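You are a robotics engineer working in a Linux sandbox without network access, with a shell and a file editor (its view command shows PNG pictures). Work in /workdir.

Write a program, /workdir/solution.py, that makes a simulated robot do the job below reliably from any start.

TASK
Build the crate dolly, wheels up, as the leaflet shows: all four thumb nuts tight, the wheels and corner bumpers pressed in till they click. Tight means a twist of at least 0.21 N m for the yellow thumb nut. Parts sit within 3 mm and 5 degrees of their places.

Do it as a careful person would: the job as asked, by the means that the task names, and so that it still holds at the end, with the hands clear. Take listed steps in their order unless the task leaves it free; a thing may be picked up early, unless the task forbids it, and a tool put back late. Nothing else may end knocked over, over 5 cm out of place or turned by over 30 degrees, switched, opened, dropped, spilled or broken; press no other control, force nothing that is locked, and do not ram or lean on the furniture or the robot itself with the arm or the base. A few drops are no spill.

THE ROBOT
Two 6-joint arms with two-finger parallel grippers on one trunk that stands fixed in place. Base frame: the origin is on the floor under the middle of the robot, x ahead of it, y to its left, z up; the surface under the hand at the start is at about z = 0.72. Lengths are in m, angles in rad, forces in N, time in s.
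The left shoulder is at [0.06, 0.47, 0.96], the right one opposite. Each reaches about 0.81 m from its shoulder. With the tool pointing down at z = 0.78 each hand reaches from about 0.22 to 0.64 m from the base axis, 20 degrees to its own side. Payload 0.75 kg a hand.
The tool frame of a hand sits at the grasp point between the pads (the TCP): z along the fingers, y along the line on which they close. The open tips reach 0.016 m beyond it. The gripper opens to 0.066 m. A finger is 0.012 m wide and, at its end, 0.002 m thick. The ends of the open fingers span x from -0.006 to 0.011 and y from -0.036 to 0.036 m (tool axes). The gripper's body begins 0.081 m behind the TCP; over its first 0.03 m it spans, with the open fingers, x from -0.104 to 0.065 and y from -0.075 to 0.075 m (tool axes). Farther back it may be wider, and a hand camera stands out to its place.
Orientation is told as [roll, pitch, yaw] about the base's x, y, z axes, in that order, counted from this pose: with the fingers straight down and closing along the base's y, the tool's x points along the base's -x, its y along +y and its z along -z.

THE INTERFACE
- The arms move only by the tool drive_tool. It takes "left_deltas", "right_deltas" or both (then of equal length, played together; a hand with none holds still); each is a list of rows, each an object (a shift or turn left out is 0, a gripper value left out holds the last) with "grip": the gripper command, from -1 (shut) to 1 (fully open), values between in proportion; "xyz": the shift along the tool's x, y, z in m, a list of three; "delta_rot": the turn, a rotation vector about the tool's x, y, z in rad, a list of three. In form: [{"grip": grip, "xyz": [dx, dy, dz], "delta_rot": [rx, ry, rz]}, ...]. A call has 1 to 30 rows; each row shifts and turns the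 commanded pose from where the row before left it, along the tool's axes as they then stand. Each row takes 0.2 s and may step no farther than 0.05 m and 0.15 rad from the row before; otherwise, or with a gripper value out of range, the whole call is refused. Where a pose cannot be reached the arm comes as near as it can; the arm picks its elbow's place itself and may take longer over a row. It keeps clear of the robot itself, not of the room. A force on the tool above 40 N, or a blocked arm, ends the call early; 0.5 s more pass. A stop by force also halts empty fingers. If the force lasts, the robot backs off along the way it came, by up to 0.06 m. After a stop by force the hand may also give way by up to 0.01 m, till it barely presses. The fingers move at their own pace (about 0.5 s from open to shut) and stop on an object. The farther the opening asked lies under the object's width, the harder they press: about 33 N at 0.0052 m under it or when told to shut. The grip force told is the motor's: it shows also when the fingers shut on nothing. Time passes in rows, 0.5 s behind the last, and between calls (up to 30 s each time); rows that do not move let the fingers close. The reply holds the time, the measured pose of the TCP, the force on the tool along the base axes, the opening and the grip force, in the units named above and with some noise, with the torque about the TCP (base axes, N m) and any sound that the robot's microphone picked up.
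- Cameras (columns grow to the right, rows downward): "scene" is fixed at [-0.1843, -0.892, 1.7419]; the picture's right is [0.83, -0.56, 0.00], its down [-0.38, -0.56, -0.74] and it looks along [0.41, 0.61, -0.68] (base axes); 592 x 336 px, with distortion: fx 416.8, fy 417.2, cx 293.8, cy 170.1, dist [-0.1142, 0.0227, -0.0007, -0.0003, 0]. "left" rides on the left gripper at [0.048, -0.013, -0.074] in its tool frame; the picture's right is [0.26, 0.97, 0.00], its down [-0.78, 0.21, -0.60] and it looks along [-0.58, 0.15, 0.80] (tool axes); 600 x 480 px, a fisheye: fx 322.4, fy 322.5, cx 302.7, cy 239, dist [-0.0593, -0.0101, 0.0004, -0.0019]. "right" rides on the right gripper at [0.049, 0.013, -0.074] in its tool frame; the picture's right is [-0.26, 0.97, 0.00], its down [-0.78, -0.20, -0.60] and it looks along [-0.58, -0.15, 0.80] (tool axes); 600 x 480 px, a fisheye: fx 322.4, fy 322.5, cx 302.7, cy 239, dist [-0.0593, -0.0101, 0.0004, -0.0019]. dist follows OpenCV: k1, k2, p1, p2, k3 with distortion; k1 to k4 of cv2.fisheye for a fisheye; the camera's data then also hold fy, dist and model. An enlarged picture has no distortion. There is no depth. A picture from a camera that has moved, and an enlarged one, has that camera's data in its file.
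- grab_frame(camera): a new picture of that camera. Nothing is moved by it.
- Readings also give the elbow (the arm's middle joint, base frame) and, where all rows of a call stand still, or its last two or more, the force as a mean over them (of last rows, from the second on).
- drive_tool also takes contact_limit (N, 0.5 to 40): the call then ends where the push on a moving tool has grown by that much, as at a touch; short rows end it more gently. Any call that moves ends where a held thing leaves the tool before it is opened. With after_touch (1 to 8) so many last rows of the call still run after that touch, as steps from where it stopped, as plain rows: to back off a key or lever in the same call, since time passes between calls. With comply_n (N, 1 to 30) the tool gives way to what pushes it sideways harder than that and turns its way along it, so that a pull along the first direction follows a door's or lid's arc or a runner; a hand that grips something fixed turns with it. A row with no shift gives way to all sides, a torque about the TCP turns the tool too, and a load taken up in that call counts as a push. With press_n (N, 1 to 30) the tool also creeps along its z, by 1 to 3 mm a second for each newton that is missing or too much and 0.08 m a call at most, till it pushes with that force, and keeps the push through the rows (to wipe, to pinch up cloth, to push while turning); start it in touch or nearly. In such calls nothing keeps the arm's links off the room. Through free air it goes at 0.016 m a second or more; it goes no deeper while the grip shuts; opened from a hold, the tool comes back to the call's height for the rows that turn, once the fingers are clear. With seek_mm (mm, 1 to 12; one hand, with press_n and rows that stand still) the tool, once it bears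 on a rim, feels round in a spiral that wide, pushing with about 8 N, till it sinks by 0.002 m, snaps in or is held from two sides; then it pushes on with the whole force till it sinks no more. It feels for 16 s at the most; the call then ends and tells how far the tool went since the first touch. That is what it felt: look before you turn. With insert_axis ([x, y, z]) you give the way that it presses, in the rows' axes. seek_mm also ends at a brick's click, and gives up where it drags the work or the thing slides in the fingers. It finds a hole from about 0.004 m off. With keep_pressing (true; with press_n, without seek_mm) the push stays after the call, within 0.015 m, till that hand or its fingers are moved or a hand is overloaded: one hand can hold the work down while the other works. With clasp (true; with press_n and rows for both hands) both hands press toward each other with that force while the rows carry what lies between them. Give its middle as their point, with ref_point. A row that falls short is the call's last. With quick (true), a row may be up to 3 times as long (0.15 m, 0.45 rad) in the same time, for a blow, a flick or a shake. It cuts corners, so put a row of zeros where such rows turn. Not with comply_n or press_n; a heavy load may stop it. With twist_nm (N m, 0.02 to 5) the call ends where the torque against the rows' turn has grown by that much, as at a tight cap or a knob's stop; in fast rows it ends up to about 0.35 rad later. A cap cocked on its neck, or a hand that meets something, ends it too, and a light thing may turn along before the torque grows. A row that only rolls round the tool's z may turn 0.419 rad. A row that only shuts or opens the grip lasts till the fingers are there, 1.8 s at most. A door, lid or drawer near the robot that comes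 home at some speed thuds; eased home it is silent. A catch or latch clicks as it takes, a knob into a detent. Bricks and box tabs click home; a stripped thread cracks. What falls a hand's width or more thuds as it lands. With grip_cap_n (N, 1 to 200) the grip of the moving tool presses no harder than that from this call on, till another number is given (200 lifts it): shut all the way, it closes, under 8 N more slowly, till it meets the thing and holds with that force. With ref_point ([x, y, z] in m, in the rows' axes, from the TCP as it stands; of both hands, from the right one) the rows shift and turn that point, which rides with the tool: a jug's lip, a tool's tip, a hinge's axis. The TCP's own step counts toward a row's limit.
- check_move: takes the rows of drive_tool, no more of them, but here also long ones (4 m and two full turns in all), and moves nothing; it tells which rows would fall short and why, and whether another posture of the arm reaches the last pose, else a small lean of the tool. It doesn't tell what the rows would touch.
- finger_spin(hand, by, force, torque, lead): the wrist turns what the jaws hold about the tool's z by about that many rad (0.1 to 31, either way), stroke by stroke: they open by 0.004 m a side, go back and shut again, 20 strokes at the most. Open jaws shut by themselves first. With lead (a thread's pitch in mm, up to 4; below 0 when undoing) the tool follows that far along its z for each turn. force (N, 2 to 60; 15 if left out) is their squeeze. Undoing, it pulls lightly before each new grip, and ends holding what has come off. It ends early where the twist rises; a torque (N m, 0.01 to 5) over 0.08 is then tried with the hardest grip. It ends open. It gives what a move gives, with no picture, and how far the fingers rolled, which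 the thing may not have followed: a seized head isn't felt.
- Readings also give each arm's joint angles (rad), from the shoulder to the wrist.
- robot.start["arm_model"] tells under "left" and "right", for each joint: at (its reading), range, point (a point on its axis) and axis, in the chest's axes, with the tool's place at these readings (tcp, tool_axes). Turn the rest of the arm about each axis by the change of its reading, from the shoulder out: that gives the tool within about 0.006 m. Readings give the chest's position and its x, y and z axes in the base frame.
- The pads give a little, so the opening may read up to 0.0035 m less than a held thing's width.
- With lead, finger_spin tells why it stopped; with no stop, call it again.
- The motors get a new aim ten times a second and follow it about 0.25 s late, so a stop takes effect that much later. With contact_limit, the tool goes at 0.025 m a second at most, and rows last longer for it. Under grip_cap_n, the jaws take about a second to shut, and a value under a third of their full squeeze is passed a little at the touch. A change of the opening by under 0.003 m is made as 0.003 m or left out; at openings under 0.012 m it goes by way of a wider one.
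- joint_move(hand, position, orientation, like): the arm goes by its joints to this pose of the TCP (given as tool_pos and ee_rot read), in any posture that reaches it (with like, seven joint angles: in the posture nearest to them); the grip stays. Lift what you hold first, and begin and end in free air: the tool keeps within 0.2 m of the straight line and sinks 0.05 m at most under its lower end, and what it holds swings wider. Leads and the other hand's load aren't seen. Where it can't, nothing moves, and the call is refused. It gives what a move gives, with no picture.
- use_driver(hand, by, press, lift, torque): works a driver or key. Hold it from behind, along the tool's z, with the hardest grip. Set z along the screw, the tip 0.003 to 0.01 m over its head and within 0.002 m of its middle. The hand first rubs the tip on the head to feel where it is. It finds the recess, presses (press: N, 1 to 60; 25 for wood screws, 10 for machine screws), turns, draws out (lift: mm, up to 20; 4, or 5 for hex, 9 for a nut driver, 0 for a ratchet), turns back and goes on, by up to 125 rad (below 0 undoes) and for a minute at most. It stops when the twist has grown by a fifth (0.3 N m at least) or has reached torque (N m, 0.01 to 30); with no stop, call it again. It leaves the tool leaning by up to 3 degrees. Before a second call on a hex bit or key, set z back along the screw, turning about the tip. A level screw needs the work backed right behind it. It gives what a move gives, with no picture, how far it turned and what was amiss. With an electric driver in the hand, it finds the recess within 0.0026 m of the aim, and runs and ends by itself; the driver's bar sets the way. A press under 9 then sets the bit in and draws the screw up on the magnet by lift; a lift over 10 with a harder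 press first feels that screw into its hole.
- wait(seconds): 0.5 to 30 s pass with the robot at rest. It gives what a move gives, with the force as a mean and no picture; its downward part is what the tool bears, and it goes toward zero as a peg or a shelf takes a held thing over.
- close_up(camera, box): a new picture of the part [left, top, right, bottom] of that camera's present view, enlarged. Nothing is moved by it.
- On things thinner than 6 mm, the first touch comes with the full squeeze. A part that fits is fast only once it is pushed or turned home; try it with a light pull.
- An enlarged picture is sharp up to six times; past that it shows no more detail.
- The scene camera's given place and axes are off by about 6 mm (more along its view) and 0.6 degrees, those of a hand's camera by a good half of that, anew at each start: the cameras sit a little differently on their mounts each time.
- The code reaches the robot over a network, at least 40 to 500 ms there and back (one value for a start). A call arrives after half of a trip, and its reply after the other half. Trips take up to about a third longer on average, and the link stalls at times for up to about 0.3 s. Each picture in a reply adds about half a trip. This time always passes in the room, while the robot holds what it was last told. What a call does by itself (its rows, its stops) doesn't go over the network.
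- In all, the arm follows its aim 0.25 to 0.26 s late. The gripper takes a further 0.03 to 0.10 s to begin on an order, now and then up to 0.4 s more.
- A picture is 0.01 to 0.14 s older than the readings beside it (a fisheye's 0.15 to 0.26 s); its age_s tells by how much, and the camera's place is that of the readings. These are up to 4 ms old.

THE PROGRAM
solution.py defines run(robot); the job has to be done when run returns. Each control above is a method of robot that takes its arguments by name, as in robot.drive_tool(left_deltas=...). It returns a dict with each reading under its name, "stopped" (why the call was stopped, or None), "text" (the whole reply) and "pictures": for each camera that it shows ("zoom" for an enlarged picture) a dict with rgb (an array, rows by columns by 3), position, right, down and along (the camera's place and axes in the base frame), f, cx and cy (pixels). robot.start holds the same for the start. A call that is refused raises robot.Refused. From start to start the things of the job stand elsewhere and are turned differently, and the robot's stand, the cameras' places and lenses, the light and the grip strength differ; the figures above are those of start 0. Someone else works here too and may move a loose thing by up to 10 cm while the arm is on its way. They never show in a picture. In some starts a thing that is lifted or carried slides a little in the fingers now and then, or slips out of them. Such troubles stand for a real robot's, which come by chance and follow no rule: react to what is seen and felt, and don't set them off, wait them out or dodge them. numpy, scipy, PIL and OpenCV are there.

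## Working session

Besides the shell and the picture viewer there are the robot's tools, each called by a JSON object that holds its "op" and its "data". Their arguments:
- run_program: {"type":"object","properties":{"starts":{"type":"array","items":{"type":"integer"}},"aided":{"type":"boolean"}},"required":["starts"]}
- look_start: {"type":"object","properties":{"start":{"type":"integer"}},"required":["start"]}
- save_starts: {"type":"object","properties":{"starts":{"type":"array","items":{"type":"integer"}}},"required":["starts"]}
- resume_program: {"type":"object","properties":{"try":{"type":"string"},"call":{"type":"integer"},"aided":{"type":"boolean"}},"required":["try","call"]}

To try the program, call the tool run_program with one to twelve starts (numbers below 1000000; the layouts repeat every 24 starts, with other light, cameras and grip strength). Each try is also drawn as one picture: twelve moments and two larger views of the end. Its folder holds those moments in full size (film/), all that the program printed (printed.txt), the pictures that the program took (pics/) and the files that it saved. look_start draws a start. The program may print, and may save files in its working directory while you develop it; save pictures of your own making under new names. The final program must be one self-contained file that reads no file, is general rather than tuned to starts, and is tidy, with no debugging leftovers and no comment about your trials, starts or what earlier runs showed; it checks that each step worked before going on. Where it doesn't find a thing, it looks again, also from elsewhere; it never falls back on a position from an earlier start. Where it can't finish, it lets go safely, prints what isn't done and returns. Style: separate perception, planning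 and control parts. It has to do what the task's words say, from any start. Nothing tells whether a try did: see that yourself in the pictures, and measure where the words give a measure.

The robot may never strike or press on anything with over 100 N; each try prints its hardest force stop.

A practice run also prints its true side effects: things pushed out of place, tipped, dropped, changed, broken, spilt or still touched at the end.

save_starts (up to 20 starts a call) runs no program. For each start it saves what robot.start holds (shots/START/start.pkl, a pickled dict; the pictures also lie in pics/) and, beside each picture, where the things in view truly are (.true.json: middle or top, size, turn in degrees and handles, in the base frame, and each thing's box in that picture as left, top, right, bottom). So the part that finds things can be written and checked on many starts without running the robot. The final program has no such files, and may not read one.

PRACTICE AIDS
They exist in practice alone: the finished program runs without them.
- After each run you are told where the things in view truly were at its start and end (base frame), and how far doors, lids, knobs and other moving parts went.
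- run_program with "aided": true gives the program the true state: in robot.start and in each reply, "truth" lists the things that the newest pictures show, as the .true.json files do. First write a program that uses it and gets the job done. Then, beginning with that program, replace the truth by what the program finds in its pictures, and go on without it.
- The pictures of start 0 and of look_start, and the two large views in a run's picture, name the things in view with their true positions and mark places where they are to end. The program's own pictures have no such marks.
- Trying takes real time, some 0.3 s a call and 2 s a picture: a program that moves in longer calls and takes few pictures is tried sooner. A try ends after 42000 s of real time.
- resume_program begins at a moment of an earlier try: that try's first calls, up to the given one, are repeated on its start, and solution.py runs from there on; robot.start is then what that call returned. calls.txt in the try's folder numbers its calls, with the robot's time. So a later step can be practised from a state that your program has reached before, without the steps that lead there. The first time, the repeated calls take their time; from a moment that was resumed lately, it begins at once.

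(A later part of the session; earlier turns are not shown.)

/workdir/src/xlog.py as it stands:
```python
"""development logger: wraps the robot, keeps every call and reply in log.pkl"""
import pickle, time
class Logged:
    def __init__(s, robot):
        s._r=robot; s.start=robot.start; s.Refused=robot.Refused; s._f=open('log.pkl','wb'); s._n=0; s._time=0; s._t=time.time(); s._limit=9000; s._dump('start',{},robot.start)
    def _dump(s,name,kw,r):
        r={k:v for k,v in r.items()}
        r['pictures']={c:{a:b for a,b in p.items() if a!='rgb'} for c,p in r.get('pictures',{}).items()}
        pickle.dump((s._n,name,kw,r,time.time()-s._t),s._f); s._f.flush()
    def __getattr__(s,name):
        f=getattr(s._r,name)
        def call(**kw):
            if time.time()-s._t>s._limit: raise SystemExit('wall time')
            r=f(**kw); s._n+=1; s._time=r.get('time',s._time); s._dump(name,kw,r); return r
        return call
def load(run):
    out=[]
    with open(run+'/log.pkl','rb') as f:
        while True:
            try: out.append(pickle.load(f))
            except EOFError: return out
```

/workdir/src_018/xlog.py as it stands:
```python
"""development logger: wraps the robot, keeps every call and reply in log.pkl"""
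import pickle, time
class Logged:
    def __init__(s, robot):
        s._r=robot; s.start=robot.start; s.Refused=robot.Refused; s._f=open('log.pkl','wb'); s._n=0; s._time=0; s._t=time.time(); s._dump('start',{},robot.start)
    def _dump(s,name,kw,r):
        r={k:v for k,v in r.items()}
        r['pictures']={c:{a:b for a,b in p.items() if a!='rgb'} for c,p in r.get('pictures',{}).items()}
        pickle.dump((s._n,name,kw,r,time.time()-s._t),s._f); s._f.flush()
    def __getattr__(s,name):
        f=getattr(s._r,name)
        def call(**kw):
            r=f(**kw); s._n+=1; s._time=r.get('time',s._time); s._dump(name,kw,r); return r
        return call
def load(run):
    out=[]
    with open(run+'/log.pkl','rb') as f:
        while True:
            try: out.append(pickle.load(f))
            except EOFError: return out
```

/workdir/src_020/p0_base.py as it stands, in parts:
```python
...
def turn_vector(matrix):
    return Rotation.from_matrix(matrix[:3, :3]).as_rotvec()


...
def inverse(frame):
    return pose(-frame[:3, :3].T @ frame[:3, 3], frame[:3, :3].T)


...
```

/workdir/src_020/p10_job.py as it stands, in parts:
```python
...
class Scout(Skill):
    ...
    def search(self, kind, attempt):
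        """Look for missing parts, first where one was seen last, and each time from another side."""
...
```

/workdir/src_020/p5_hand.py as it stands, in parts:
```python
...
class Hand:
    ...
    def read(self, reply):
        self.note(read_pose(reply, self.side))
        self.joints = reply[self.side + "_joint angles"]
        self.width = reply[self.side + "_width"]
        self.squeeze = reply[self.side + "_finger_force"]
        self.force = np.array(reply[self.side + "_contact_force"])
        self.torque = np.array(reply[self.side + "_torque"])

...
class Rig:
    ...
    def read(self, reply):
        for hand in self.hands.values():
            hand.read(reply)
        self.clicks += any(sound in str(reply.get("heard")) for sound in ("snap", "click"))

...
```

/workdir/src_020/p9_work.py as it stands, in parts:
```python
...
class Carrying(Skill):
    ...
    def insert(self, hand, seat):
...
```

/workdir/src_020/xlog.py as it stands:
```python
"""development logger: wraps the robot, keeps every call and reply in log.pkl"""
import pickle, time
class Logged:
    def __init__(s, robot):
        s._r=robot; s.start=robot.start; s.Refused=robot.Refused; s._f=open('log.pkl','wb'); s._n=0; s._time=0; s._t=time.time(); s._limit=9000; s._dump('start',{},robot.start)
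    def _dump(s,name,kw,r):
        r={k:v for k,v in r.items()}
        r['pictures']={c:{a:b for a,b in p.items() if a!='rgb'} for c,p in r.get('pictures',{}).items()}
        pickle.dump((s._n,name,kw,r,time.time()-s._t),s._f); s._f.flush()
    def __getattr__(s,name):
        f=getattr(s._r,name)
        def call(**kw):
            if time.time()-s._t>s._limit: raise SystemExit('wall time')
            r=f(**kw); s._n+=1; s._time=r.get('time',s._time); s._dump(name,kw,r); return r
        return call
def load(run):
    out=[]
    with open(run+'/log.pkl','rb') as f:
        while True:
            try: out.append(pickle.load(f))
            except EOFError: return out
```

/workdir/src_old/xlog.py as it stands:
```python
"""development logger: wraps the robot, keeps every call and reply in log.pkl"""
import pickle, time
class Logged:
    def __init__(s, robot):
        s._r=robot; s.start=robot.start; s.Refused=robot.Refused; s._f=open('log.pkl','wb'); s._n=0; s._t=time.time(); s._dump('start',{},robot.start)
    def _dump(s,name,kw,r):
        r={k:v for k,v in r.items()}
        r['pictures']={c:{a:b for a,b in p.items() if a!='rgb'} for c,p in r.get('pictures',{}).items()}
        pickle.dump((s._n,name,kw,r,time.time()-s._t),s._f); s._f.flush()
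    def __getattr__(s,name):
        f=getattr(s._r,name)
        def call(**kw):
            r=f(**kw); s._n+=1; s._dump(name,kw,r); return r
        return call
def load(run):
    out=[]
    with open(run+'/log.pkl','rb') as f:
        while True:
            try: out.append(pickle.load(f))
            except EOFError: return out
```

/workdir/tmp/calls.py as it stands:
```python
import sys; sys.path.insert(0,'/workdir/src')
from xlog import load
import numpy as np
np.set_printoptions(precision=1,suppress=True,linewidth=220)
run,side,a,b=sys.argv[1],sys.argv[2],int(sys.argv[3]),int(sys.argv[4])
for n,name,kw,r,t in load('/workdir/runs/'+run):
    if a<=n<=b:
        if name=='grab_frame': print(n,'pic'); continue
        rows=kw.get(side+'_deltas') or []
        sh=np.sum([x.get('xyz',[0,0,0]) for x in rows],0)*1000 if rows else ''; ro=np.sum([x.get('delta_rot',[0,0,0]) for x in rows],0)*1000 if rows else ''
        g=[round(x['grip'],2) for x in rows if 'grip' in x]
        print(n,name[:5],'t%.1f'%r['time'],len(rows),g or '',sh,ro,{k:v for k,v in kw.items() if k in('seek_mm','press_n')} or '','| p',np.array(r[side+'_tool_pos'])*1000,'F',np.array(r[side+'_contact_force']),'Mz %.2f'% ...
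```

```bash
cd /workdir && grep -l finger_spin runs/*/calls.txt; python3 - <<'EOF'
import sys,glob; sys.path.insert(0,'src')
from xlog import load
for d in sorted(glob.glob('runs/01[2-6]*')):
    try: L=load(d)
    except Exception as e: continue
    for i,(n,name,kw,r,t) in enumerate(L):
        if name=='finger_spin': print(d,n,kw,'dt %.0f'%(r['time']-[x[3]['time'] for x in L[:i] if 'time' in x[3]][-1]),[l for l in r['text'].split('\n') if not l.startswith(('left_','right_','chest','time'))])
EOF
```

```text
runs/012_start0/calls.txt
runs/012_start11/calls.txt
runs/012_start2/calls.txt
runs/012_start9/calls.txt
runs/012_start0 96 {'hand': 'right', 'by': 12.56, 'lead': 1.25} dt 45 ['fingers rolled: 2.618', 'strokes: 2', 'stopped: the grip shut on nothing']
runs/012_start0 98 {'hand': 'right', 'by': 12.56, 'lead': 1.25} dt 22 ['fingers rolled: 0.105', 'strokes: 1', 'stopped: the grip shut on nothing']
runs/012_start0 100 {'hand': 'right', 'by': 12.56, 'lead': 1.25} dt 2 ['fingers rolled: 0.0', 'strokes: 0', 'stopped: the jaws are shut, and hold nothing']
runs/012_start11 96 {'hand': 'right', 'by': 12.56, 'lead': 2, 'torque': 0.3, 'force': 25} dt 2 ['fingers rolled: 0.0', 'strokes: 0', 'stopped: the jaws are shut, and hold nothing']
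runs/012_start11 98 {'hand': 'right', 'by': 12.56, 'lead': 2, 'torque': 0.3, 'force': 25} dt 3 ['fingers rolled: 0.0', 'strokes: 0', 'stopped: the jaws are shut, and hold nothing']
runs/012_start11 100 {'hand': 'right', 'by': 12.56, 'lead': 2, 'torque': 0.3, 'force': 25} dt 2 ['fingers rolled: 0.0', 'strokes: 0', 'stopped: the jaws are shut, and hold nothing']
runs/012_start2 100 {'hand': 'right', 'by': 12.56, 'lead': 2.5, 'torque': 0.3} dt 21 ['fingers rolled: 2.618', 'strokes: 2', 'stopped: the grip shut on nothing']
runs/012_start2 102 {'hand': 'right', 'by': 12.56, 'lead': 2.5, 'torque': 0.3} dt 2 ['fingers rolled: 0.0', 'strokes: 0', 'stopped: the jaws are shut, and hold nothing']
runs/012_start2 104 {'hand': 'right', 'by': 12.56, 'lead': 2.5, 'torque': 0.3} dt 2 ['fingers rolled: 0.0', 'strokes: 0', 'stopped: the jaws are shut, and hold nothing']
runs/012_start9 98 {'hand': 'right', 'by': 12.56} dt 60 ['fingers rolled: 2.95', 'strokes: 3', 'stopped: the grip shut on nothing']
runs/012_start9 100 {'hand': 'right', 'by': 12.56} dt 3 ['fingers rolled: 0.0', 'strokes: 0', 'stopped: the jaws are shut, and hold nothing']
runs/012_start9 102 {'hand': 'right', 'by': 12.56} dt 25 ['fingers rolled: 0.541', 'strokes: 2', 'stopped: the grip shut on nothing']
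```

```bash
cd /workdir && cat > tmp/t_nuts.py <<'EOF'
import sys,glob,pickle,re
sys.path.insert(0,'/workdir/src')
from p10_job import *
np.set_printoptions(precision=0,suppress=True,linewidth=200)
for run in sys.argv[1:]:
    L=open(f'/workdir/runs/{run}/x.txt').read().split('\n')
    cks=sorted(int(f[-8:-4]) for f in glob.glob(f'/workdir/runs/{run}/s*.pkl'))
    def D(n):
        j=pickle.load(open(f'/workdir/runs/{run}/s{n:04d}.pkl','rb')); F=inverse(j.world.mat)@j.world.deck; return np.r_[F[:2,3],turn_vector(F)[2]]*1000
    for l in L:
        m=re.match(r'(\d+) STEP fasten (\w+) nut (\w+ \w+)',l)
        if not m: continue
        a=int(m[1]); nx=[c for c in cks if c>a]
        if not nx: continue
        b=nx[0]; seg=[x for x in L if x and x.split()[0].isdigit() and a<int(x.split()[0])<=b]
        out=[]
        for x in seg:
            t=re.search(r'twist (\S+)',x); v=re.search(r'verify nut.*\[ *(\S+) +(\S+)',x)
            if t: out.append(t[1].replace('0.','.'))
            if v: out.append('<%s>'%v[2])
        if b-a>40: print(run[4:],a,m[2][0],m[3],D(a),D(b)-D(a),' '.join(out[-15:]),'TR' if any('TROUBLE' in x for x in seg) else '')
EOF
cd tmp; python3 t_nuts.py 020_start1{2,3,4,5,6,7} 020_start2{0,2,3}
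```

```text
start12 740 r near right [-72. -14. -81.] [ 7. -1. 14.] .01 .02 .06 .06 .10 .05 .07 .36 .37 .45 <0.3> .20 .28 .24 .13 TR
start13 294 r far right [-92.  21.   2.] [ 5.  4. 40.] .06 .10 .12 .13 -.01 .00 .12 .06 .09 .23 <0.3> .28 .46 .43 <0.6> 
start13 438 r far left [-89.  22.  43.] [18. 18. 21.] .04 .02 .03 .06 .07 .06 .04 <0.4> .11 .29 .22 .09 .44 .80 <0.4> 
start13 568 r near left [-68.  40.  68.] [  3.   9. -60.] .07 .04 .11 .02 .13 .06 <0.9> .08 .36 .31 .38 .40 .33 .52 <0.7> 
start13 695 r near right [-66.  48.   4.] [  8.  11. -11.] .02 .03 .06 .07 .13 .07 .00 .11 .14 .21 <0.9> .21 .28 .25 .25 TR
start14 558 l far left [-121.  -14.  -42.] [  3.   1. -32.] .09 .08 .02 .08 .06 .03 .08 .06 .08 .21 <0.8> .17 .47 .50 <-0.> 
start14 686 r near right [-117.  -10.  -79.] [  5.  10. -69.] .08 .08 .01 .07 .12 .03 -.03 .08 .00 .10 .00 .04 .03 .07 .01 TR
start15 279 r far right [-95. -22.  -4.] [ 4. -3. -7.] .04 .06 .05 -.02 .03 .07 .03 .21 .31 <0.7> .30 .36 .37 .50 <0.2> 
start15 425 l far left [-90. -27. -26.] [  0.  -1. -22.] .06 .08 .04 .07 .06 .03 .03 .03 .08 .18 <0.8> .22 .47 .52 <0.4> 
start15 549 r near right [-90. -27. -51.] [   6.    6. -201.] -.02 <5.1> .03 <4.3> .01 <3.1> .11 .07 .18 <1.9> .12 .18 .43 .49 <2.> TR
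start15 684 l near left [ -73.  -38. -355.] [-2. -2.  3.] <2.8> .01 .03 .02 .12 .02 .11 <1.8> .19 .35 .39 .41 .46 .50 <1.7> TR
start16 330 r far right [-92. -23.  -8.] [  7.   0. -14.] .06 .07 <1.1> .04 .09 .06 .15 .38 .35 .46 .34 .36 .39 .36 <0.7> 
start16 479 l far left [-84. -23. -22.] [ 0. -3. -8.] .07 .03 .08 .04 .05 .04 .05 .01 .22 .33 <0.9> .12 .46 .19 .09 TR
start16 672 r near right [-78. -24. -52.] [ 9.  4. -3.] -.02 .06 .05 .04 .03 .06 .03 -.02 .08 .01 -.00 .07 .04 .01 .01 TR
start17 375 l far left [-45.  34.  46.] [  5.  -1. -32.] -.03 .02 .08 -.01 <1.> .01 .07 .35 .38 .24 .24 .35 .47 .79 <0.5> 
start17 501 r far right [-42.  32.  -4.] [2. 6. 6.] .03 <4.2> -.00 <3.3> .06 <2.1> .11 .29 .34 .39 .19 .32 .40 .76 <1.2> 
start17 643 r near right [-41.  38.   7.] [  2.   8. -10.] .06 -.03 -.02 .05 .07 .03 .08 <0.8> .07 .38 .39 .24 .30 .51 <0.2> 
start17 771 l near left [-39.  44.  -1.] [-0. -1.  1.] .07 .07 -.02 -.03 .02 .01 .02 .08 <1.> .10 .19 .42 .37 .71 <-0.8> 
start20 348 r near right [41. -0. -9.] [-1.  6. -5.] .04 .01 .01 .05 .03 .06 .05 .10 -.01 <0.9> .04 .17 .45 .51 <1.2> 
start20 475 l near left [ 40.   6. -22.] [-3. -0.  7.] .09 .07 .11 .02 .12 .06 .06 .10 .03 .04 .17 <1.4> .15 .51 <0.9> 
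start20 624 l far left [-49. -16.  -6.] [  4.  -3. -33.] .04 .06 .03 .09 .06 .05 .03 .30 .36 .42 <0.5> .17 .28 .61 <-0.1> 
start20 757 r far right [-46. -20. -47.] [  1.   4. -12.] <7.7> <8.1> -.00 <7.> -.01 <6.1> .08 <5.1> .06 <4.> .02 TR
start22 332 r far right [-89.  58.  31.] [  5.   6. -16.] <7.2> .03 <6.> .02 <5.3> .01 <4.1> .08 <3.1> .07 .29 <2.1> .22 .21 -.02 TR
start23 323 r far right [-90.  22. -24.] [  0.  -1. -19.] .02 .01 .06 .07 .08 .07 .05 .04 .06 .07 .09 .10 .03 .17 .25 TR
start23 451 l near left [-67.  27. 217.] [ 2. -8. 22.] .05 .02 .05 .10 .05 .00 -.01 .00 .04 .01 .08 <0.6> .11 .06 .10 TR
```

```bash
cd /workdir && show(){ awk -v a=$2 -v b=$3 '$1>=a && $1<=b' runs/020_start$1/x.txt | grep -v "anchor mat\|CHECK" | sed -e 's/  */ /g' | cut -c1-135; }; show 16 205 246; python3 tmp/calls.py 020_start16 left 206 224 | cut -c1-190
```

```text
207 go left 31 [337.6 125.4 837.6] lean 3 q [-8.7 4.8 16.5 -0.8 10.3 6.7] miss [ 2.7 -0.2 0.1 3.9 -3.2 -1.5]
208 anchor deck 0.62 998 [ 0.8 0.2 1.6 2.5 -3.4 2.3] 
208 refit fork 0.54 344 [ 0.2 -0.3 -0. -0.3 1.2 5.6]
210 anchor deck 0.62 1019 [ 0.2 -0.4 0. 0.6 -1.6 0.9] 
210 refit fork 0.48 351 [ 0. -0.1 -0.1 -0.6 -2.9 -0.6]
215 lined up [ 0.5 0.2 -0.6 2.9 -2.4 -3. ]
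216 lower 11.00 lag 3.80 [ 0.2 -0.1 6.7]
217 STOP ['stopped in row 3 (left hand): it sank and bears again, or is held from two sides; the commanded pose is now the measured one
218 SEEK -4.33 [-2. 1.7 -3.6]
219 lower 4.00 lag 3.33 [-6.7 8.3 3.2]
220 lower -3.00 lag 8.01 [-4.3 6.9 15.7]
222 SEEK 10.27 [-3. 4.5 -0.7]
223 anchor deck 0.55 1076 [ 0.7 -0.4 0.5 0.9 -2.7 -0. ] 
223 refit fork 0.30 325 [ 0.3 -3.6 3.5 -114.6 5.5 7.1]
223 down [10.5 7.2 68. ] [-3. 4.5 -0.7]
225 anchor deck 0.60 1063 [ 0.3 0. 0.5 0.6 -0.7 1.7] 
225 refit fork 0.29 330 [ 0. 0.1 0. -0.8 0.3 0.8]
228 lined up [-0.3 0.5 0. -2.6 4.3 0.3]
229 lower 11.00 lag 0.82 [ 1.2 -0.9 3. ]
230 lower 4.00 lag 2.04 [ 1.4 -1.5 3.1]
231 lower -3.00 lag 6.33 [-2.7 2.9 13.3]
232 anchor deck 0.58 1008 [ 0. -0.3 -0.1 -0.1 -3.1 -1. ] 
232 refit fork 0.41 322 [ 0.2 2.3 3.5 -112.8 2.1 6.3]
232 down [ 1. 3.8 113.8] [-2.7 2.9 13.3]
234 anchor deck 0.64 1006 [ 0.8 0.1 0.8 0.1 -0.9 0.4] 
234 refit fork 0.45 311 [ -0.3 0.9 0.7 -30.9 3.3 -12.1]
237 lined up [-0.4 0.4 0.1 0. 1. -1.7]
238 lower 11.00 lag 3.95 [ 1.2 -1.2 6.9]
239 STOP ['stopped in row 3 (left hand): it sank and bears again, or is held from two sides; the commanded pose is now the measured one
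240 SEEK -4.25 [ 0.4 -2. -2.3]
241 lower 4.00 lag 2.70 [-7.5 11. 7.7]
242 lower -3.00 lag 7.72 [ 0. 0.2 19.2]
244 SEEK 9.36 [-0.2 1.9 -1.1]
245 anchor deck 0.59 923 [-0.1 -0.4 0.2 -0.1 -3.1 1. ] 
245 refit fork 0.42 298 [ 0.5 -1. 5.2 -174.4 -0.8 15.2]
245 down [ 4.2 6.8 181.6] [-0.2 1.9 -1.1]
246 TROUBLE the near left fork does not go on
206 drive t329.4 30  [234.1 -34.8 -12.6] [ -69.1   25.8 3444.4]  | p [366.7 159.8 848.5] F [-6.9  5.9 -0.9] Mz 0.06 w 32.2 q6 1.058  
207 drive t331.3 6  [-23.4 -41.9  15.1] [  1.2  11.2 414.5]  | p [334.1 123.6 837.8] F [-5.8  7.4 -0.2] Mz 0.09 w 32.2 q6 1.030  
208 pic
209 drive t333.3 4  [ 5.   0.6 24. ] [-0.6 13.4  1.9]  | p [336.5 124.3 817.8] F [ 1.7 -1.4  2.5] Mz 0.02 w 32.2 q6 0.986  
210 pic
211 drive t335.0 2  [-2.1  0.7  1.6] [ 0.9 -5.4 -7.6]  | p [335.  124.8 813.3] F [-3.9  3.8  1.8] Mz -0.12 w 32.2 q6 0.986  
212 drive t336.1 2  [ -3.    1.9 -11.6] [-20.  -20.9   0.3]  | p [336.3 124.5 813.5] F [ 5.  -4.  -6.9] Mz 0.04 w 32.2 q6 0.979  
213 drive t337.1 2  [-1.4  0.3 -1.2] [-1.2 -5.1  2.5]  | p [336.  124.2 814. ] F [ 4.4 -5.7 -6.4] Mz -0.06 w 32.2 q6 0.979  
214 drive t338.2 2  [-0.6  0.8 -0.8] [-4.2 -1.7  0.4]  | p [337.8 123.  815.6] F [ 4.6 -5.4 -5.5] Mz 0.05 w 32.2 q6 0.972  
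215 drive t339.2 2  [ 2.7 -2.2 10.2] [20.9 23.1 -1.8]  | p [336.3 123.6 815.4] F [-5.5  6.1  0.3] Mz -0.02 w 32.2 q6 0.979  
216 drive t341.2 7  [ 3.5 -1.2 13.3] [0.5 7.3 1.3]  | p [337.1 123.2 809.1] F [ 0.2 -0.1  6.7] Mz -0.01 w 32.2 q6 0.946  
217 drive t344.0 3  [0 0 0] [0 0 0] {'press_n': 8, 'seek_mm': 3} | p [337.  124.3 801.1] F [-3.2  2.3  0. ] Mz 0.04 w 32.2 q6 0.932 stopped in row 3 (left hand): it sank and bears again, or 
218 joint t344.9 0     | p [337.3 125.  800.8] F [-2.   1.7 -3.6] Mz 0.01 w 32.2 q6 0.934  
219 drive t346.1 3  [-1.1 -1.9  7.2] [10.3 13.8  5.7]  | p [338.1 122.1 801.4] F [-6.7  8.3  3.2] Mz 0.02 w 32.2 q6 0.939  
220 drive t347.8 5  [ 3.7 -2.  10.7] [ 3.5  5.8 -1.3]  | p [337.5 121.7 799.1] F [-4.3  6.9 15.7] Mz -0.04 w 32.2 q6 0.923  
221 drive t364.6 3  [0 0 0] [0 0 0] {'press_n': 8, 'seek_mm': 3} | p [342.4 120.9 798.2] F [ 5.7 -3.2  7.7] Mz -0.01 w 32.2 q6 1.005  
222 joint t365.5 0     | p [343.3 121.  800.1] F [-3.   4.5 -0.7] Mz 0.03 w 32.2 q6 1.007  
223 pic
224 drive t367.9 5  [  2.5  -5.4 -26.2] [-13.6  45.6  31.1]  | p [336.8 123.9 816.9] F [ 1.1 -1.  -7.5] Mz 0.06 w 32.2 q6 1.101  
```

```bash
cd /workdir && cat tmp/mont.py src/dev.py src/replay.py; ls runs/020_start16 | grep -E "^o02[0-4]"; cat src/p3_view.py
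```

```text
import sys,cv2,glob,numpy as np,os
def montage(fs,out,cols=4,size=400,labels=None):
    ims=[]
    for k,f in enumerate(fs):
        i=cv2.imread(f) if isinstance(f,str) else f
        s=size/max(i.shape[:2]); i=cv2.resize(i,None,fx=s,fy=s,interpolation=cv2.INTER_AREA if s<1 else cv2.INTER_CUBIC)
        o=np.zeros((size,size,3),np.uint8); o[:i.shape[0],:i.shape[1]]=i[:size,:size]
        lab=labels[k] if labels else (os.path.basename(f)[:-4] if isinstance(f,str) else str(k))
        cv2.putText(o,lab,(3,14),0,0.5,(0,255,0),1); ims.append(o)
    while len(ims)%cols: ims.append(np.zeros_like(ims[0]))
    cv2.imwrite(out,np.vstack([np.hstack(ims[i:i+cols]) for i in range(0,len(ims),cols)]))
if __name__=='__main__':
    run=glob.glob(f'/workdir/runs/{sys.argv[1]}*')[0]
    ns=[]
    for a in sys.argv[4:]:
        ns+= list(range(int(a.split('-')[0]),int(a.split('-')[1])+1)) if '-' in a else [int(a)]
    fs=[f for n in ns for f in sorted(glob.glob(f'{run}/pics/{n:03d}_*.png'))]
    montage(fs,'/workdir/tmp/a.png',int(sys.argv[2]),int(sys.argv[3]))
import json,glob,cv2,numpy as np,sys
from p0_base import *
from p1_shape import *
from p3_view import *
def rundir(r): return sorted(glob.glob(f'/workdir/runs/{r}*'))[0]
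def picture(r,n,cam='*'):
    f=glob.glob(f'{rundir(r)}/pics/{n:03d}_{cam}.png')[0]
    p=json.load(open(f[:-4]+'.json')); p['rgb']=cv2.imread(f)[:,:,::-1].copy(); return p
def overlay(view,bodies,others=(),scale=1.0,box=None,gamma=0.75,spacing=3):
    im=(255*(view.rgb[:,:,::-1]/255.)**gamma).astype(np.uint8)
    x0,y0=(box[0],box[1]) if box else (0,0)
    if box: im=im[box[1]:box[3],box[0]:box[2]]
    im=cv2.resize(im,None,fx=scale,fy=scale,interpolation=cv2.INTER_CUBIC)
    if bodies:
        o=Outline(view,bodies,others,spacing=spacing)
        if len(o):
            off,st=o.edges_found(3); w=(st/(1+(off/1.05)**2)**2).max(1)
            for p,ww in zip(o.pixels,w):
                q=((p-(x0,y0)+0.5)*scale-0.5)*16
                cv2.circle(im,(int(q[0]),int(q[1])),12,(0,255,0) if ww>0.3 else (0,0,255),-1,cv2.LINE_AA,4)
    return im
sys.path.insert(0,'/workdir/tmp')
from mont import montage
"""development: look at the pictures of a logged run again"""
import sys,time,pickle,glob,os,json
from p6_sight import *
from dev import overlay,montage
from xlog import load
cv2.setNumThreads(1)
np.set_printoptions(precision=1,suppress=True,linewidth=220)
class Fake: pass
def pic(f):
    p=json.load(open(f[:-4]+'.json')); p['rgb']=cv2.imread(f)[:,:,::-1].copy(); return p
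def replay(run):
    d=glob.glob(f'/workdir/runs/{run}')[0]; log=load(d); fs=sorted(glob.glob(d+'/pics/*.png'))
    r=Fake(); r.start=log[0][3]
    for f in fs[:3]: r.start['pictures'][os.path.basename(f)[4:-4]]=pic(f)
    rig=Rig(r); w=World(rig.belief); s=Sight(rig,w)
    def frames():
        k=3
        for n,name,kw,rep,t in log[1:]:
            if name in('grab_frame','close_up'):
                f=fs[k]; k+=1
                if kw['camera']!='scene' and name=='grab_frame': yield n,rig.hands[kw['camera']],pic(f)
            elif 'left_width' in rep: rig.read(rep)
    return r,rig,w,s,frames()
def begin(r,rig,w,s):
    vs=[s.take(rig.hands[c],r.start['pictures'][c]) for c in SIDES]
    sc,D=find_deck(vs+[View(r.start['pictures']['scene'])])
    rig.belief.place('deck',D,[.015,.015,.0003,.001,.001,.04]); rig.belief.place('mat',D@inverse(DECK_HOME),[.003,.003,.0003,.0005,.0005,.005])
    C=rig.belief.covariance; a,b=rig.belief.slots['deck'],rig.belief.slots['mat']
    T=np.diag([1,1,0,0,0,1.])@C[a,a]; C[b,b]+=T; C[a,b]=C[b,a]=T
    for y in (-.172,.172): w.parts.append(Part('brace','mat',pose((BLOCK_X,y,BLOCK_HEIGHT))))
    return vs
o0208_fork8.jpg
o0210_fork9.jpg
o0223_fork0.jpg
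o0225_fork1.jpg
o0232_fork2.jpg
o0234_fork3.jpg
o0245_fork4.jpg
o0248_fork5.jpg
from p0_base import *
from p1_shape import *
# ======================================================================
# Perception: pictures, and fitting shapes to their edges
# ======================================================================

COLOUR_TRUST = np.array([0, 0.9, 0.6, 0.7, 0.4, 0.8, 0.8])


def edge_strength(gradient):
    """0 for the grain of a picture, towards 1 for a plain edge."""
    square = np.maximum(gradient - 0.006, 0) ** 2
    return square / (square + 0.022 ** 2)


class View:
    """One picture with its lens and the pose of its camera."""

    BINS = 8

    def __init__(self, picture):
        self.rgb = np.asarray(picture["rgb"])
        self.height, self.width = self.rgb.shape[:2]
        self.model = picture.get("model") if picture.get("dist") is not None else None
        self.dist = picture.get("dist")
        self.focal = np.array([picture["f"], picture.get("fy", picture["f"])], float)
        self.centre = np.array([picture["cx"], picture["cy"]], float)
        axes = np.array([picture["right"], picture["down"], picture["along"]], float).T
        self.frame = pose(picture["position"], Rotation.from_matrix(axes).as_matrix())
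        self.blockers = []
        self.tone = cv2.GaussianBlur(np.log(self.rgb.astype(np.float32) + 20), (0, 0), 0.8)
        self._cache = {}

    @property
    def eye(self):
        return self.frame[:3, 3]

    def project(self, points):
        local = (np.asarray(points, float) - self.eye) @ self.frame[:3, :3]
        if self.model == "fisheye":
            off_axis = np.maximum(np.hypot(local[..., 0], local[..., 1]), 1e-9)
            angle = np.minimum(np.arctan2(off_axis, local[..., 2]), 1.5)
            flat = local[..., :2] * (self._fisheye(angle) / off_axis)[..., None]
        else:
            flat = local[..., :2] / np.maximum(local[..., 2:], 1e-4)
            if self.model:
                flat = self._radial(flat)
        return flat * self.focal + self.centre

    def _fisheye(self, angle):
        k1, k2, k3, k4 = self.dist
        square = angle * angle
        return angle * (1 + square * (k1 + square * (k2 + square * (k3 + square * k4))))

    def _radial(self, flat):
        k1, k2, p1, p2, k3 = self.dist
        x, y = flat[..., 0], flat[..., 1]
        square = np.minimum(x * x + y * y, 1.5)
        gain = 1 + square * (k1 + square * (k2 + square * k3))
        return np.stack([x * gain + 2 * p1 * x * y + p2 * (square + 2 * x * x),
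                         y * gain + 2 * p2 * x * y + p1 * (square + 2 * y * y)], -1)

    def contains(self, pixels, border=3):
        inside = ((pixels[..., 0] > border) & (pixels[..., 0] < self.width - 1 - border)
                  & (pixels[..., 1] > border) & (pixels[..., 1] < self.height - 1 - border))
        if self.model == "fisheye":
            inside &= np.linalg.norm(pixels - self.centre, axis=-1) < 0.49 * self.width
        return inside

    def sees(self, points, bodies=()):
        seen = self.contains(self.project(points))
        for body in (*self.blockers, *bodies):
            if seen.any():
                seen[seen] = ~body.hides(self.eye, points[seen])
        return seen

    def sample(self, image, pixels):
        """The image's values at a table of pixels."""
        return cv2.remap(image, np.asarray(pixels, np.float32), None, cv2.INTER_LINEAR,
                         borderMode=cv2.BORDER_REPLICATE)

    def cached(self, key, make):
        if key not in self._cache:
            self._cache[key] = make()
        return self._cache[key]

    def chroma(self):
        """Yellowness and redness, with the light's colour cast taken out."""
        red, green, blue = cv2.split(self.tone)
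        yellowness, redness = (red + green) / 2 - blue, red - green
        grey = (np.abs(yellowness) < 0.18) & (np.abs(redness) < 0.18) & (green > 4.5) & (self.rgb.max(2) < 250)
        if grey.sum() > 2000:
            yellowness -= np.median(yellowness[grey][::7])
            redness -= np.median(redness[grey][::7])
        return yellowness, redness

    def colour(self, name):
        """A picture that steps by about 1 between a thing of this colour and what is round it."""
        def make():
            if name in ("light", "dark"):
                return self.tone.mean(2) * (3.0 if name == "light" else -3.0)
            yellowness, redness = self.cached("chroma", self.chroma)
            if name == "blue":
                return ramp(-yellowness, 0.12, 0.38)
            if name == "red":
                return ramp(redness, 0.25, 0.5)
            if name == "yellow":
                return ramp(yellowness, 0.35, 0.65) * ramp(redness, 0.55, 0.4)
            return (ramp(yellowness, 0.07, 0.15) * ramp(yellowness, 0.65, 0.5) * ramp(redness, 0.2, 0.1)
                    * ramp(self.tone[..., 1], 3.9, 4.2))
        return self.cached(name, make)

    def edge_maps(self, blur):
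        """How near each pixel is to an edge, for each direction of its normal; coarser with more blur."""
        def sharp():
            dx = cv2.Sobel(self.tone, cv2.CV_32F, 1, 0, scale=1 / 8)
            dy = cv2.Sobel(self.tone, cv2.CV_32F, 0, 1, scale=1 / 8)
            xx, xy, yy = (cv2.transform(product, np.full((1, 3), 1 / 3)) for product in (dx * dx, dx * dy, dy * dy))
            spread = np.hypot(xx - yy, 2 * xy) + 1e-12
            size = np.sqrt(spread)
            strength = edge_strength(size) * (size > 0.75 * cv2.dilate(size, np.ones((3, 3), np.uint8)))
            cosine, sine = (xx - yy) / spread, 2 * xy / spread
            return [(255 * strength * np.clip(2 * math.cos(a) * cosine + 2 * math.sin(a) * sine - 1, 0, 1))
                    .astype(np.uint8) for a in np.arange(self.BINS) * 2 * math.pi / self.BINS]

        def make():
            step = max(1, blur // 4)
            box = np.ones((2 * (blur // 2) + 1,) * 2, np.uint8)
            maps = np.array([cv2.GaussianBlur(cv2.dilate(m, box)[::step, ::step], (0, 0), 0.6 * blur / step)
                             for m in self.cached("edges", sharp)])
            maps[:, [0, -1], :] = maps[:, :, [0, -1]] = 0
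            return maps
        return self.cached(("edges", blur), make)


class Outline:
    """The edge points of some bodies that a view shows, spread evenly over the picture."""

    def __init__(self, view, bodies, others=(), spacing=4.0):
        self.view = view
        pieces = []
        for body in bodies:
            points, tangents, outward, colours, weights = body.shape.outline(carry(inverse(body.frame), view.eye))
            axes = body.frame[:3, :3].T
            pieces.append((carry(body.frame, points), tangents @ axes, outward @ axes, colours, weights * body.weight))
        points, tangents, outward, colours, weights = (np.concatenate(piece) for piece in zip(*pieces))
        pixels = view.project(points)
        keep = view.contains(pixels) & (np.abs((tangents * unit(points - view.eye)).sum(1)) < 0.968)
        keep = np.flatnonzero(keep)
        keep = keep[view.sees(points[keep], (*bodies, *others))]
        keep = keep[np.unique((pixels[keep] // spacing).astype(int) @ (1, 4096), return_index=True)[1]]
        self.points, self.pixels, self.colours, self.weights = points[keep], pixels[keep], colours[keep], weights[keep]
        along, out = (view.project(self.points + 0.1 * MM * way[keep]) - self.pixels for way in (tangents, outward))
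        normals = unit(along)[:, ::-1] * (1, -1)
        self.normals = normals * np.where((normals * out).sum(1) < 0, -1, 1)[:, None]

    def __len__(self):
        return len(self.points)

    def thin_out(self, count, random):
        """Keep so many points, the weighty ones rather, which then all count the same."""
        chances = np.cumsum(self.weights)
        keep = np.searchsorted(chances, (np.arange(count) + random.random()) / count * chances[-1])
        keep, repeats = np.unique(keep, return_counts=True)
        self.points, self.pixels, self.normals = self.points[keep], self.pixels[keep], self.normals[keep]
        self.colours, self.weights = self.colours[keep], repeats / count

    def flow(self, pivot):
        """Pixels moved by each point per unit of twist about the pivot: (points, 2, 6)."""
        step = 0.05 * MM
        shift = np.stack([self.view.project(self.points + step * axis) - self.pixels for axis in np.eye(3)], -1) / step
        return np.concatenate([shift, np.cross((self.points - pivot)[:, None, :], shift)], -1)

    def colour_steps(self, pixels, gap):
        """For a row of pixels for each point: how well the colours to both sides suit its edge."""
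        factors = np.ones(pixels.shape[:2], np.float32)
        for index in np.unique(self.colours[self.colours > 0]):
            own = self.colours == index
            image, side = self.view.colour(COLOURS[index]), gap * self.normals[own, None, :]
            step = self.view.sample(image, pixels[own] - side) - self.view.sample(image, pixels[own] + side)
            factors[own] = 1 - COLOUR_TRUST[index] * ramp(step, 0.6, 0.1)
        return factors

    def scores(self, shifts, blur):
        """How well the outline lies on edges, for each column of a table of shifts of its points."""
        maps, step = self.view.edge_maps(blur), max(1, blur // 4)
        pixels = self.pixels[:, None, :].astype(np.float32) + shifts
        columns = np.clip(pixels[..., 0] / step + 0.5, 0, maps.shape[2] - 1).astype(np.int32)
        rows = np.clip(pixels[..., 1] / step + 0.5, 0, maps.shape[1] - 1).astype(np.int32)
        bins = np.round(np.arctan2(self.normals[:, 1], self.normals[:, 0]) / math.pi * View.BINS).astype(int)
        near = maps[bins[:, None] % View.BINS, rows, columns] * self.colour_steps(pixels, 1.5 + 0.7 * blur)
        return self.weights @ near / (255 * self.weights.sum())

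    def edges_found(self, reach):
        """Offsets and strengths of the picture's edges along each point's normal."""
        steps = np.arange(-reach - 2, reach + 3, dtype=float)
        across = self.pixels[:, None, :] + steps[None, :, None] * self.normals[:, None, :]
        along = self.normals[:, None, ::-1] * (1, -1)
        left, middle, right = (self.view.sample(self.view.tone, across + k * along) for k in (-1.3, 0, 1.3))
        profile = (left + middle + right) / 3
        normal = np.sqrt(((profile[:, 2:] - profile[:, :-2]) ** 2).mean(2)) / 2
        sideways = np.sqrt(((right - left) ** 2).mean(2))[:, 2:-2] / 2.6
        before, here, after = normal[:, :-2], normal[:, 1:-1], normal[:, 2:]
        peak = (here >= before) & (here > after) & (sideways < 0.6 * here)
        offsets = steps[2:-2] + 0.5 * (before - after) / np.minimum(before - 2 * here + after, -1e-9)
        strengths = edge_strength(here) * self.colour_steps(across[:, 2:-2], 2.5)
        return np.where(peak, offsets, 0), np.where(peak, strengths, 0)


class Fit:
    """A fitted twist about a pivot, the share of the outline that bears it out, and what the edges tell."""

    def __init__(self, pivot, twist):
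        self.pivot, self.twist = pivot, twist
        self.support, self.count = 0.0, 0
        self.information, self.evidence = np.zeros((6, 6)), np.zeros(6)

    @property
    def motion(self):
        return twisted(np.eye(4), self.twist, self.pivot)


def moved_bodies(bodies, motion):
    return [Body(b.shape, motion @ b.frame, b.margin, b.weight) for b in bodies]


def search_motion(view, bodies, others, pivot, spread, keep=3):
    """Twists that bring the outlines roughly onto edges, best first: a shrinking random search."""
    random = np.random.default_rng(0)
    outline = Outline(view, bodies, others, spacing=5.0)
    if len(outline) < 5:
        return [np.zeros(6)]
    outline.thin_out(240, random)
    flow = (outline.flow(pivot) @ spread).astype(np.float32)
    gains, modes = np.linalg.eigh(np.einsum("n,nij,nik->jk", outline.weights, flow, flow))
    gains = np.sqrt(np.maximum(gains, 1e-9))

    def score(trials, blur):
        shifts = (flow @ trials.T.astype(np.float32)).transpose(0, 2, 1)
        return outline.scores(shifts, blur) - 0.004 * (trials * trials).sum(1)

    def distinct(trials, scores, apart, count):
        scaled, chosen = trials @ modes * gains, []
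        while len(chosen) < count and scores.max() > -np.inf:
            chosen.append(scores.argmax())
            scores[np.linalg.norm(scaled - scaled[chosen[-1]], axis=1) < apart] = -np.inf
        return trials[chosen]

    blurs = [b for b in (16, 8, 4) if b < 0.8 * gains.max()] + [2]
    trials = np.vstack([np.zeros(6), 1.2 * random.standard_normal((600 * len(blurs), 6))])
    for blur in blurs:
        trials = distinct(trials, score(trials, blur), blur, 12)
        for size in (1.0, 0.7, 0.4):
            steps = random.standard_normal((len(trials), 32, 6)) * np.minimum(size * blur / gains, 0.6)
            steps[:, 0] = 0
            near = trials[:, None] + steps @ modes.T
            best = score(near.reshape(-1, 6), blur).reshape(len(trials), -1).argmax(1)
            trials = near[np.arange(len(trials)), best]
    return list(distinct(trials, score(trials, 2), 3, keep) @ spread.T)


def refine_motion(view, bodies, others, pivot, spread, twist, widths=(4.0, 2.0, 1.0)):
    """Least squares on the nearest edges, with the spread as the prior."""
    prior = np.linalg.inv(spread @ spread.T)
    fit = Fit(pivot, twist)
    for width in widths:
        outline = Outline(view, moved_bodies(bodies, fit.motion), others)
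        if len(outline) < 5:
            return Fit(pivot, twist)
        rates = np.einsum("ni,nij->nj", outline.normals, outline.flow(pivot + fit.twist[:3]))
        offsets, strengths = outline.edges_found(int(2.5 * width) + 1)
        rows, step = np.arange(len(rates)), np.zeros(6)
        for scale in np.geomspace(width, max(0.5 * width, 0.7), 5):
            misses = offsets - (rates @ step)[:, None]
            weights = strengths / (1 + (misses / (1.5 * scale)) ** 2) ** 2
            best = weights.argmax(1)
            weight, miss = weights[rows, best] * outline.weights, misses[rows, best]
            weighted = rates * weight[:, None] / (1.5 * scale) ** 2
            fit.information = weighted.T @ rates
            step = step + np.linalg.solve(prior + fit.information, weighted.T @ miss - prior @ (fit.twist + step))
        fit.twist = np.r_[fit.twist[:3] + step[:3], turn_vector(turn(step[3:]) @ turn(fit.twist[3:]))]
        fit.evidence = (prior + fit.information) @ fit.twist
        fit.support, fit.count = float(weight.sum() / outline.weights.sum()), len(weight)
    return fit


def fit_bodies(view, bodies, pivot, spread, others=(), search=True):
    """The rigid motion of the bodies that lays their outlines on the edges in the view."""
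    spread = np.diag(spread) if np.ndim(spread) == 1 else spread
    starts = [np.zeros(6), *(search_motion(view, bodies, others, pivot, spread) if search else [])]
    fits = [refine_motion(view, bodies, others, pivot, spread, twist) for twist in starts]
    return max(fits, key=lambda fit: fit.support - 0.004 * np.square(np.linalg.solve(spread, fit.twist)).sum())
```

```bash
cd /workdir; ls; wc -l src/*.py
```

```text
pics
runs
shots
solution.py
src
src_018
src_020
src_old
start0
tmp
    23 src/dev.py
    34 src/devarm.py
    62 src/devfit.py
    27 src/devlog.py
    68 src/devparts.py
   106 src/devx.py
    80 src/p0_base.py
   167 src/p10_job.py
   138 src/p1_shape.py
   167 src/p1b_kit.py
    83 src/p2_kin.py
   292 src/p3_view.py
   115 src/p4_belief.py
   130 src/p4b_world.py
   218 src/p5_hand.py
   310 src/p6_sight.py
   159 src/p7_room.py
   373 src/p8_plan.py
   363 src/p9_work.py
    31 src/replay.py
    21 src/xlog.py
  2967 total
```

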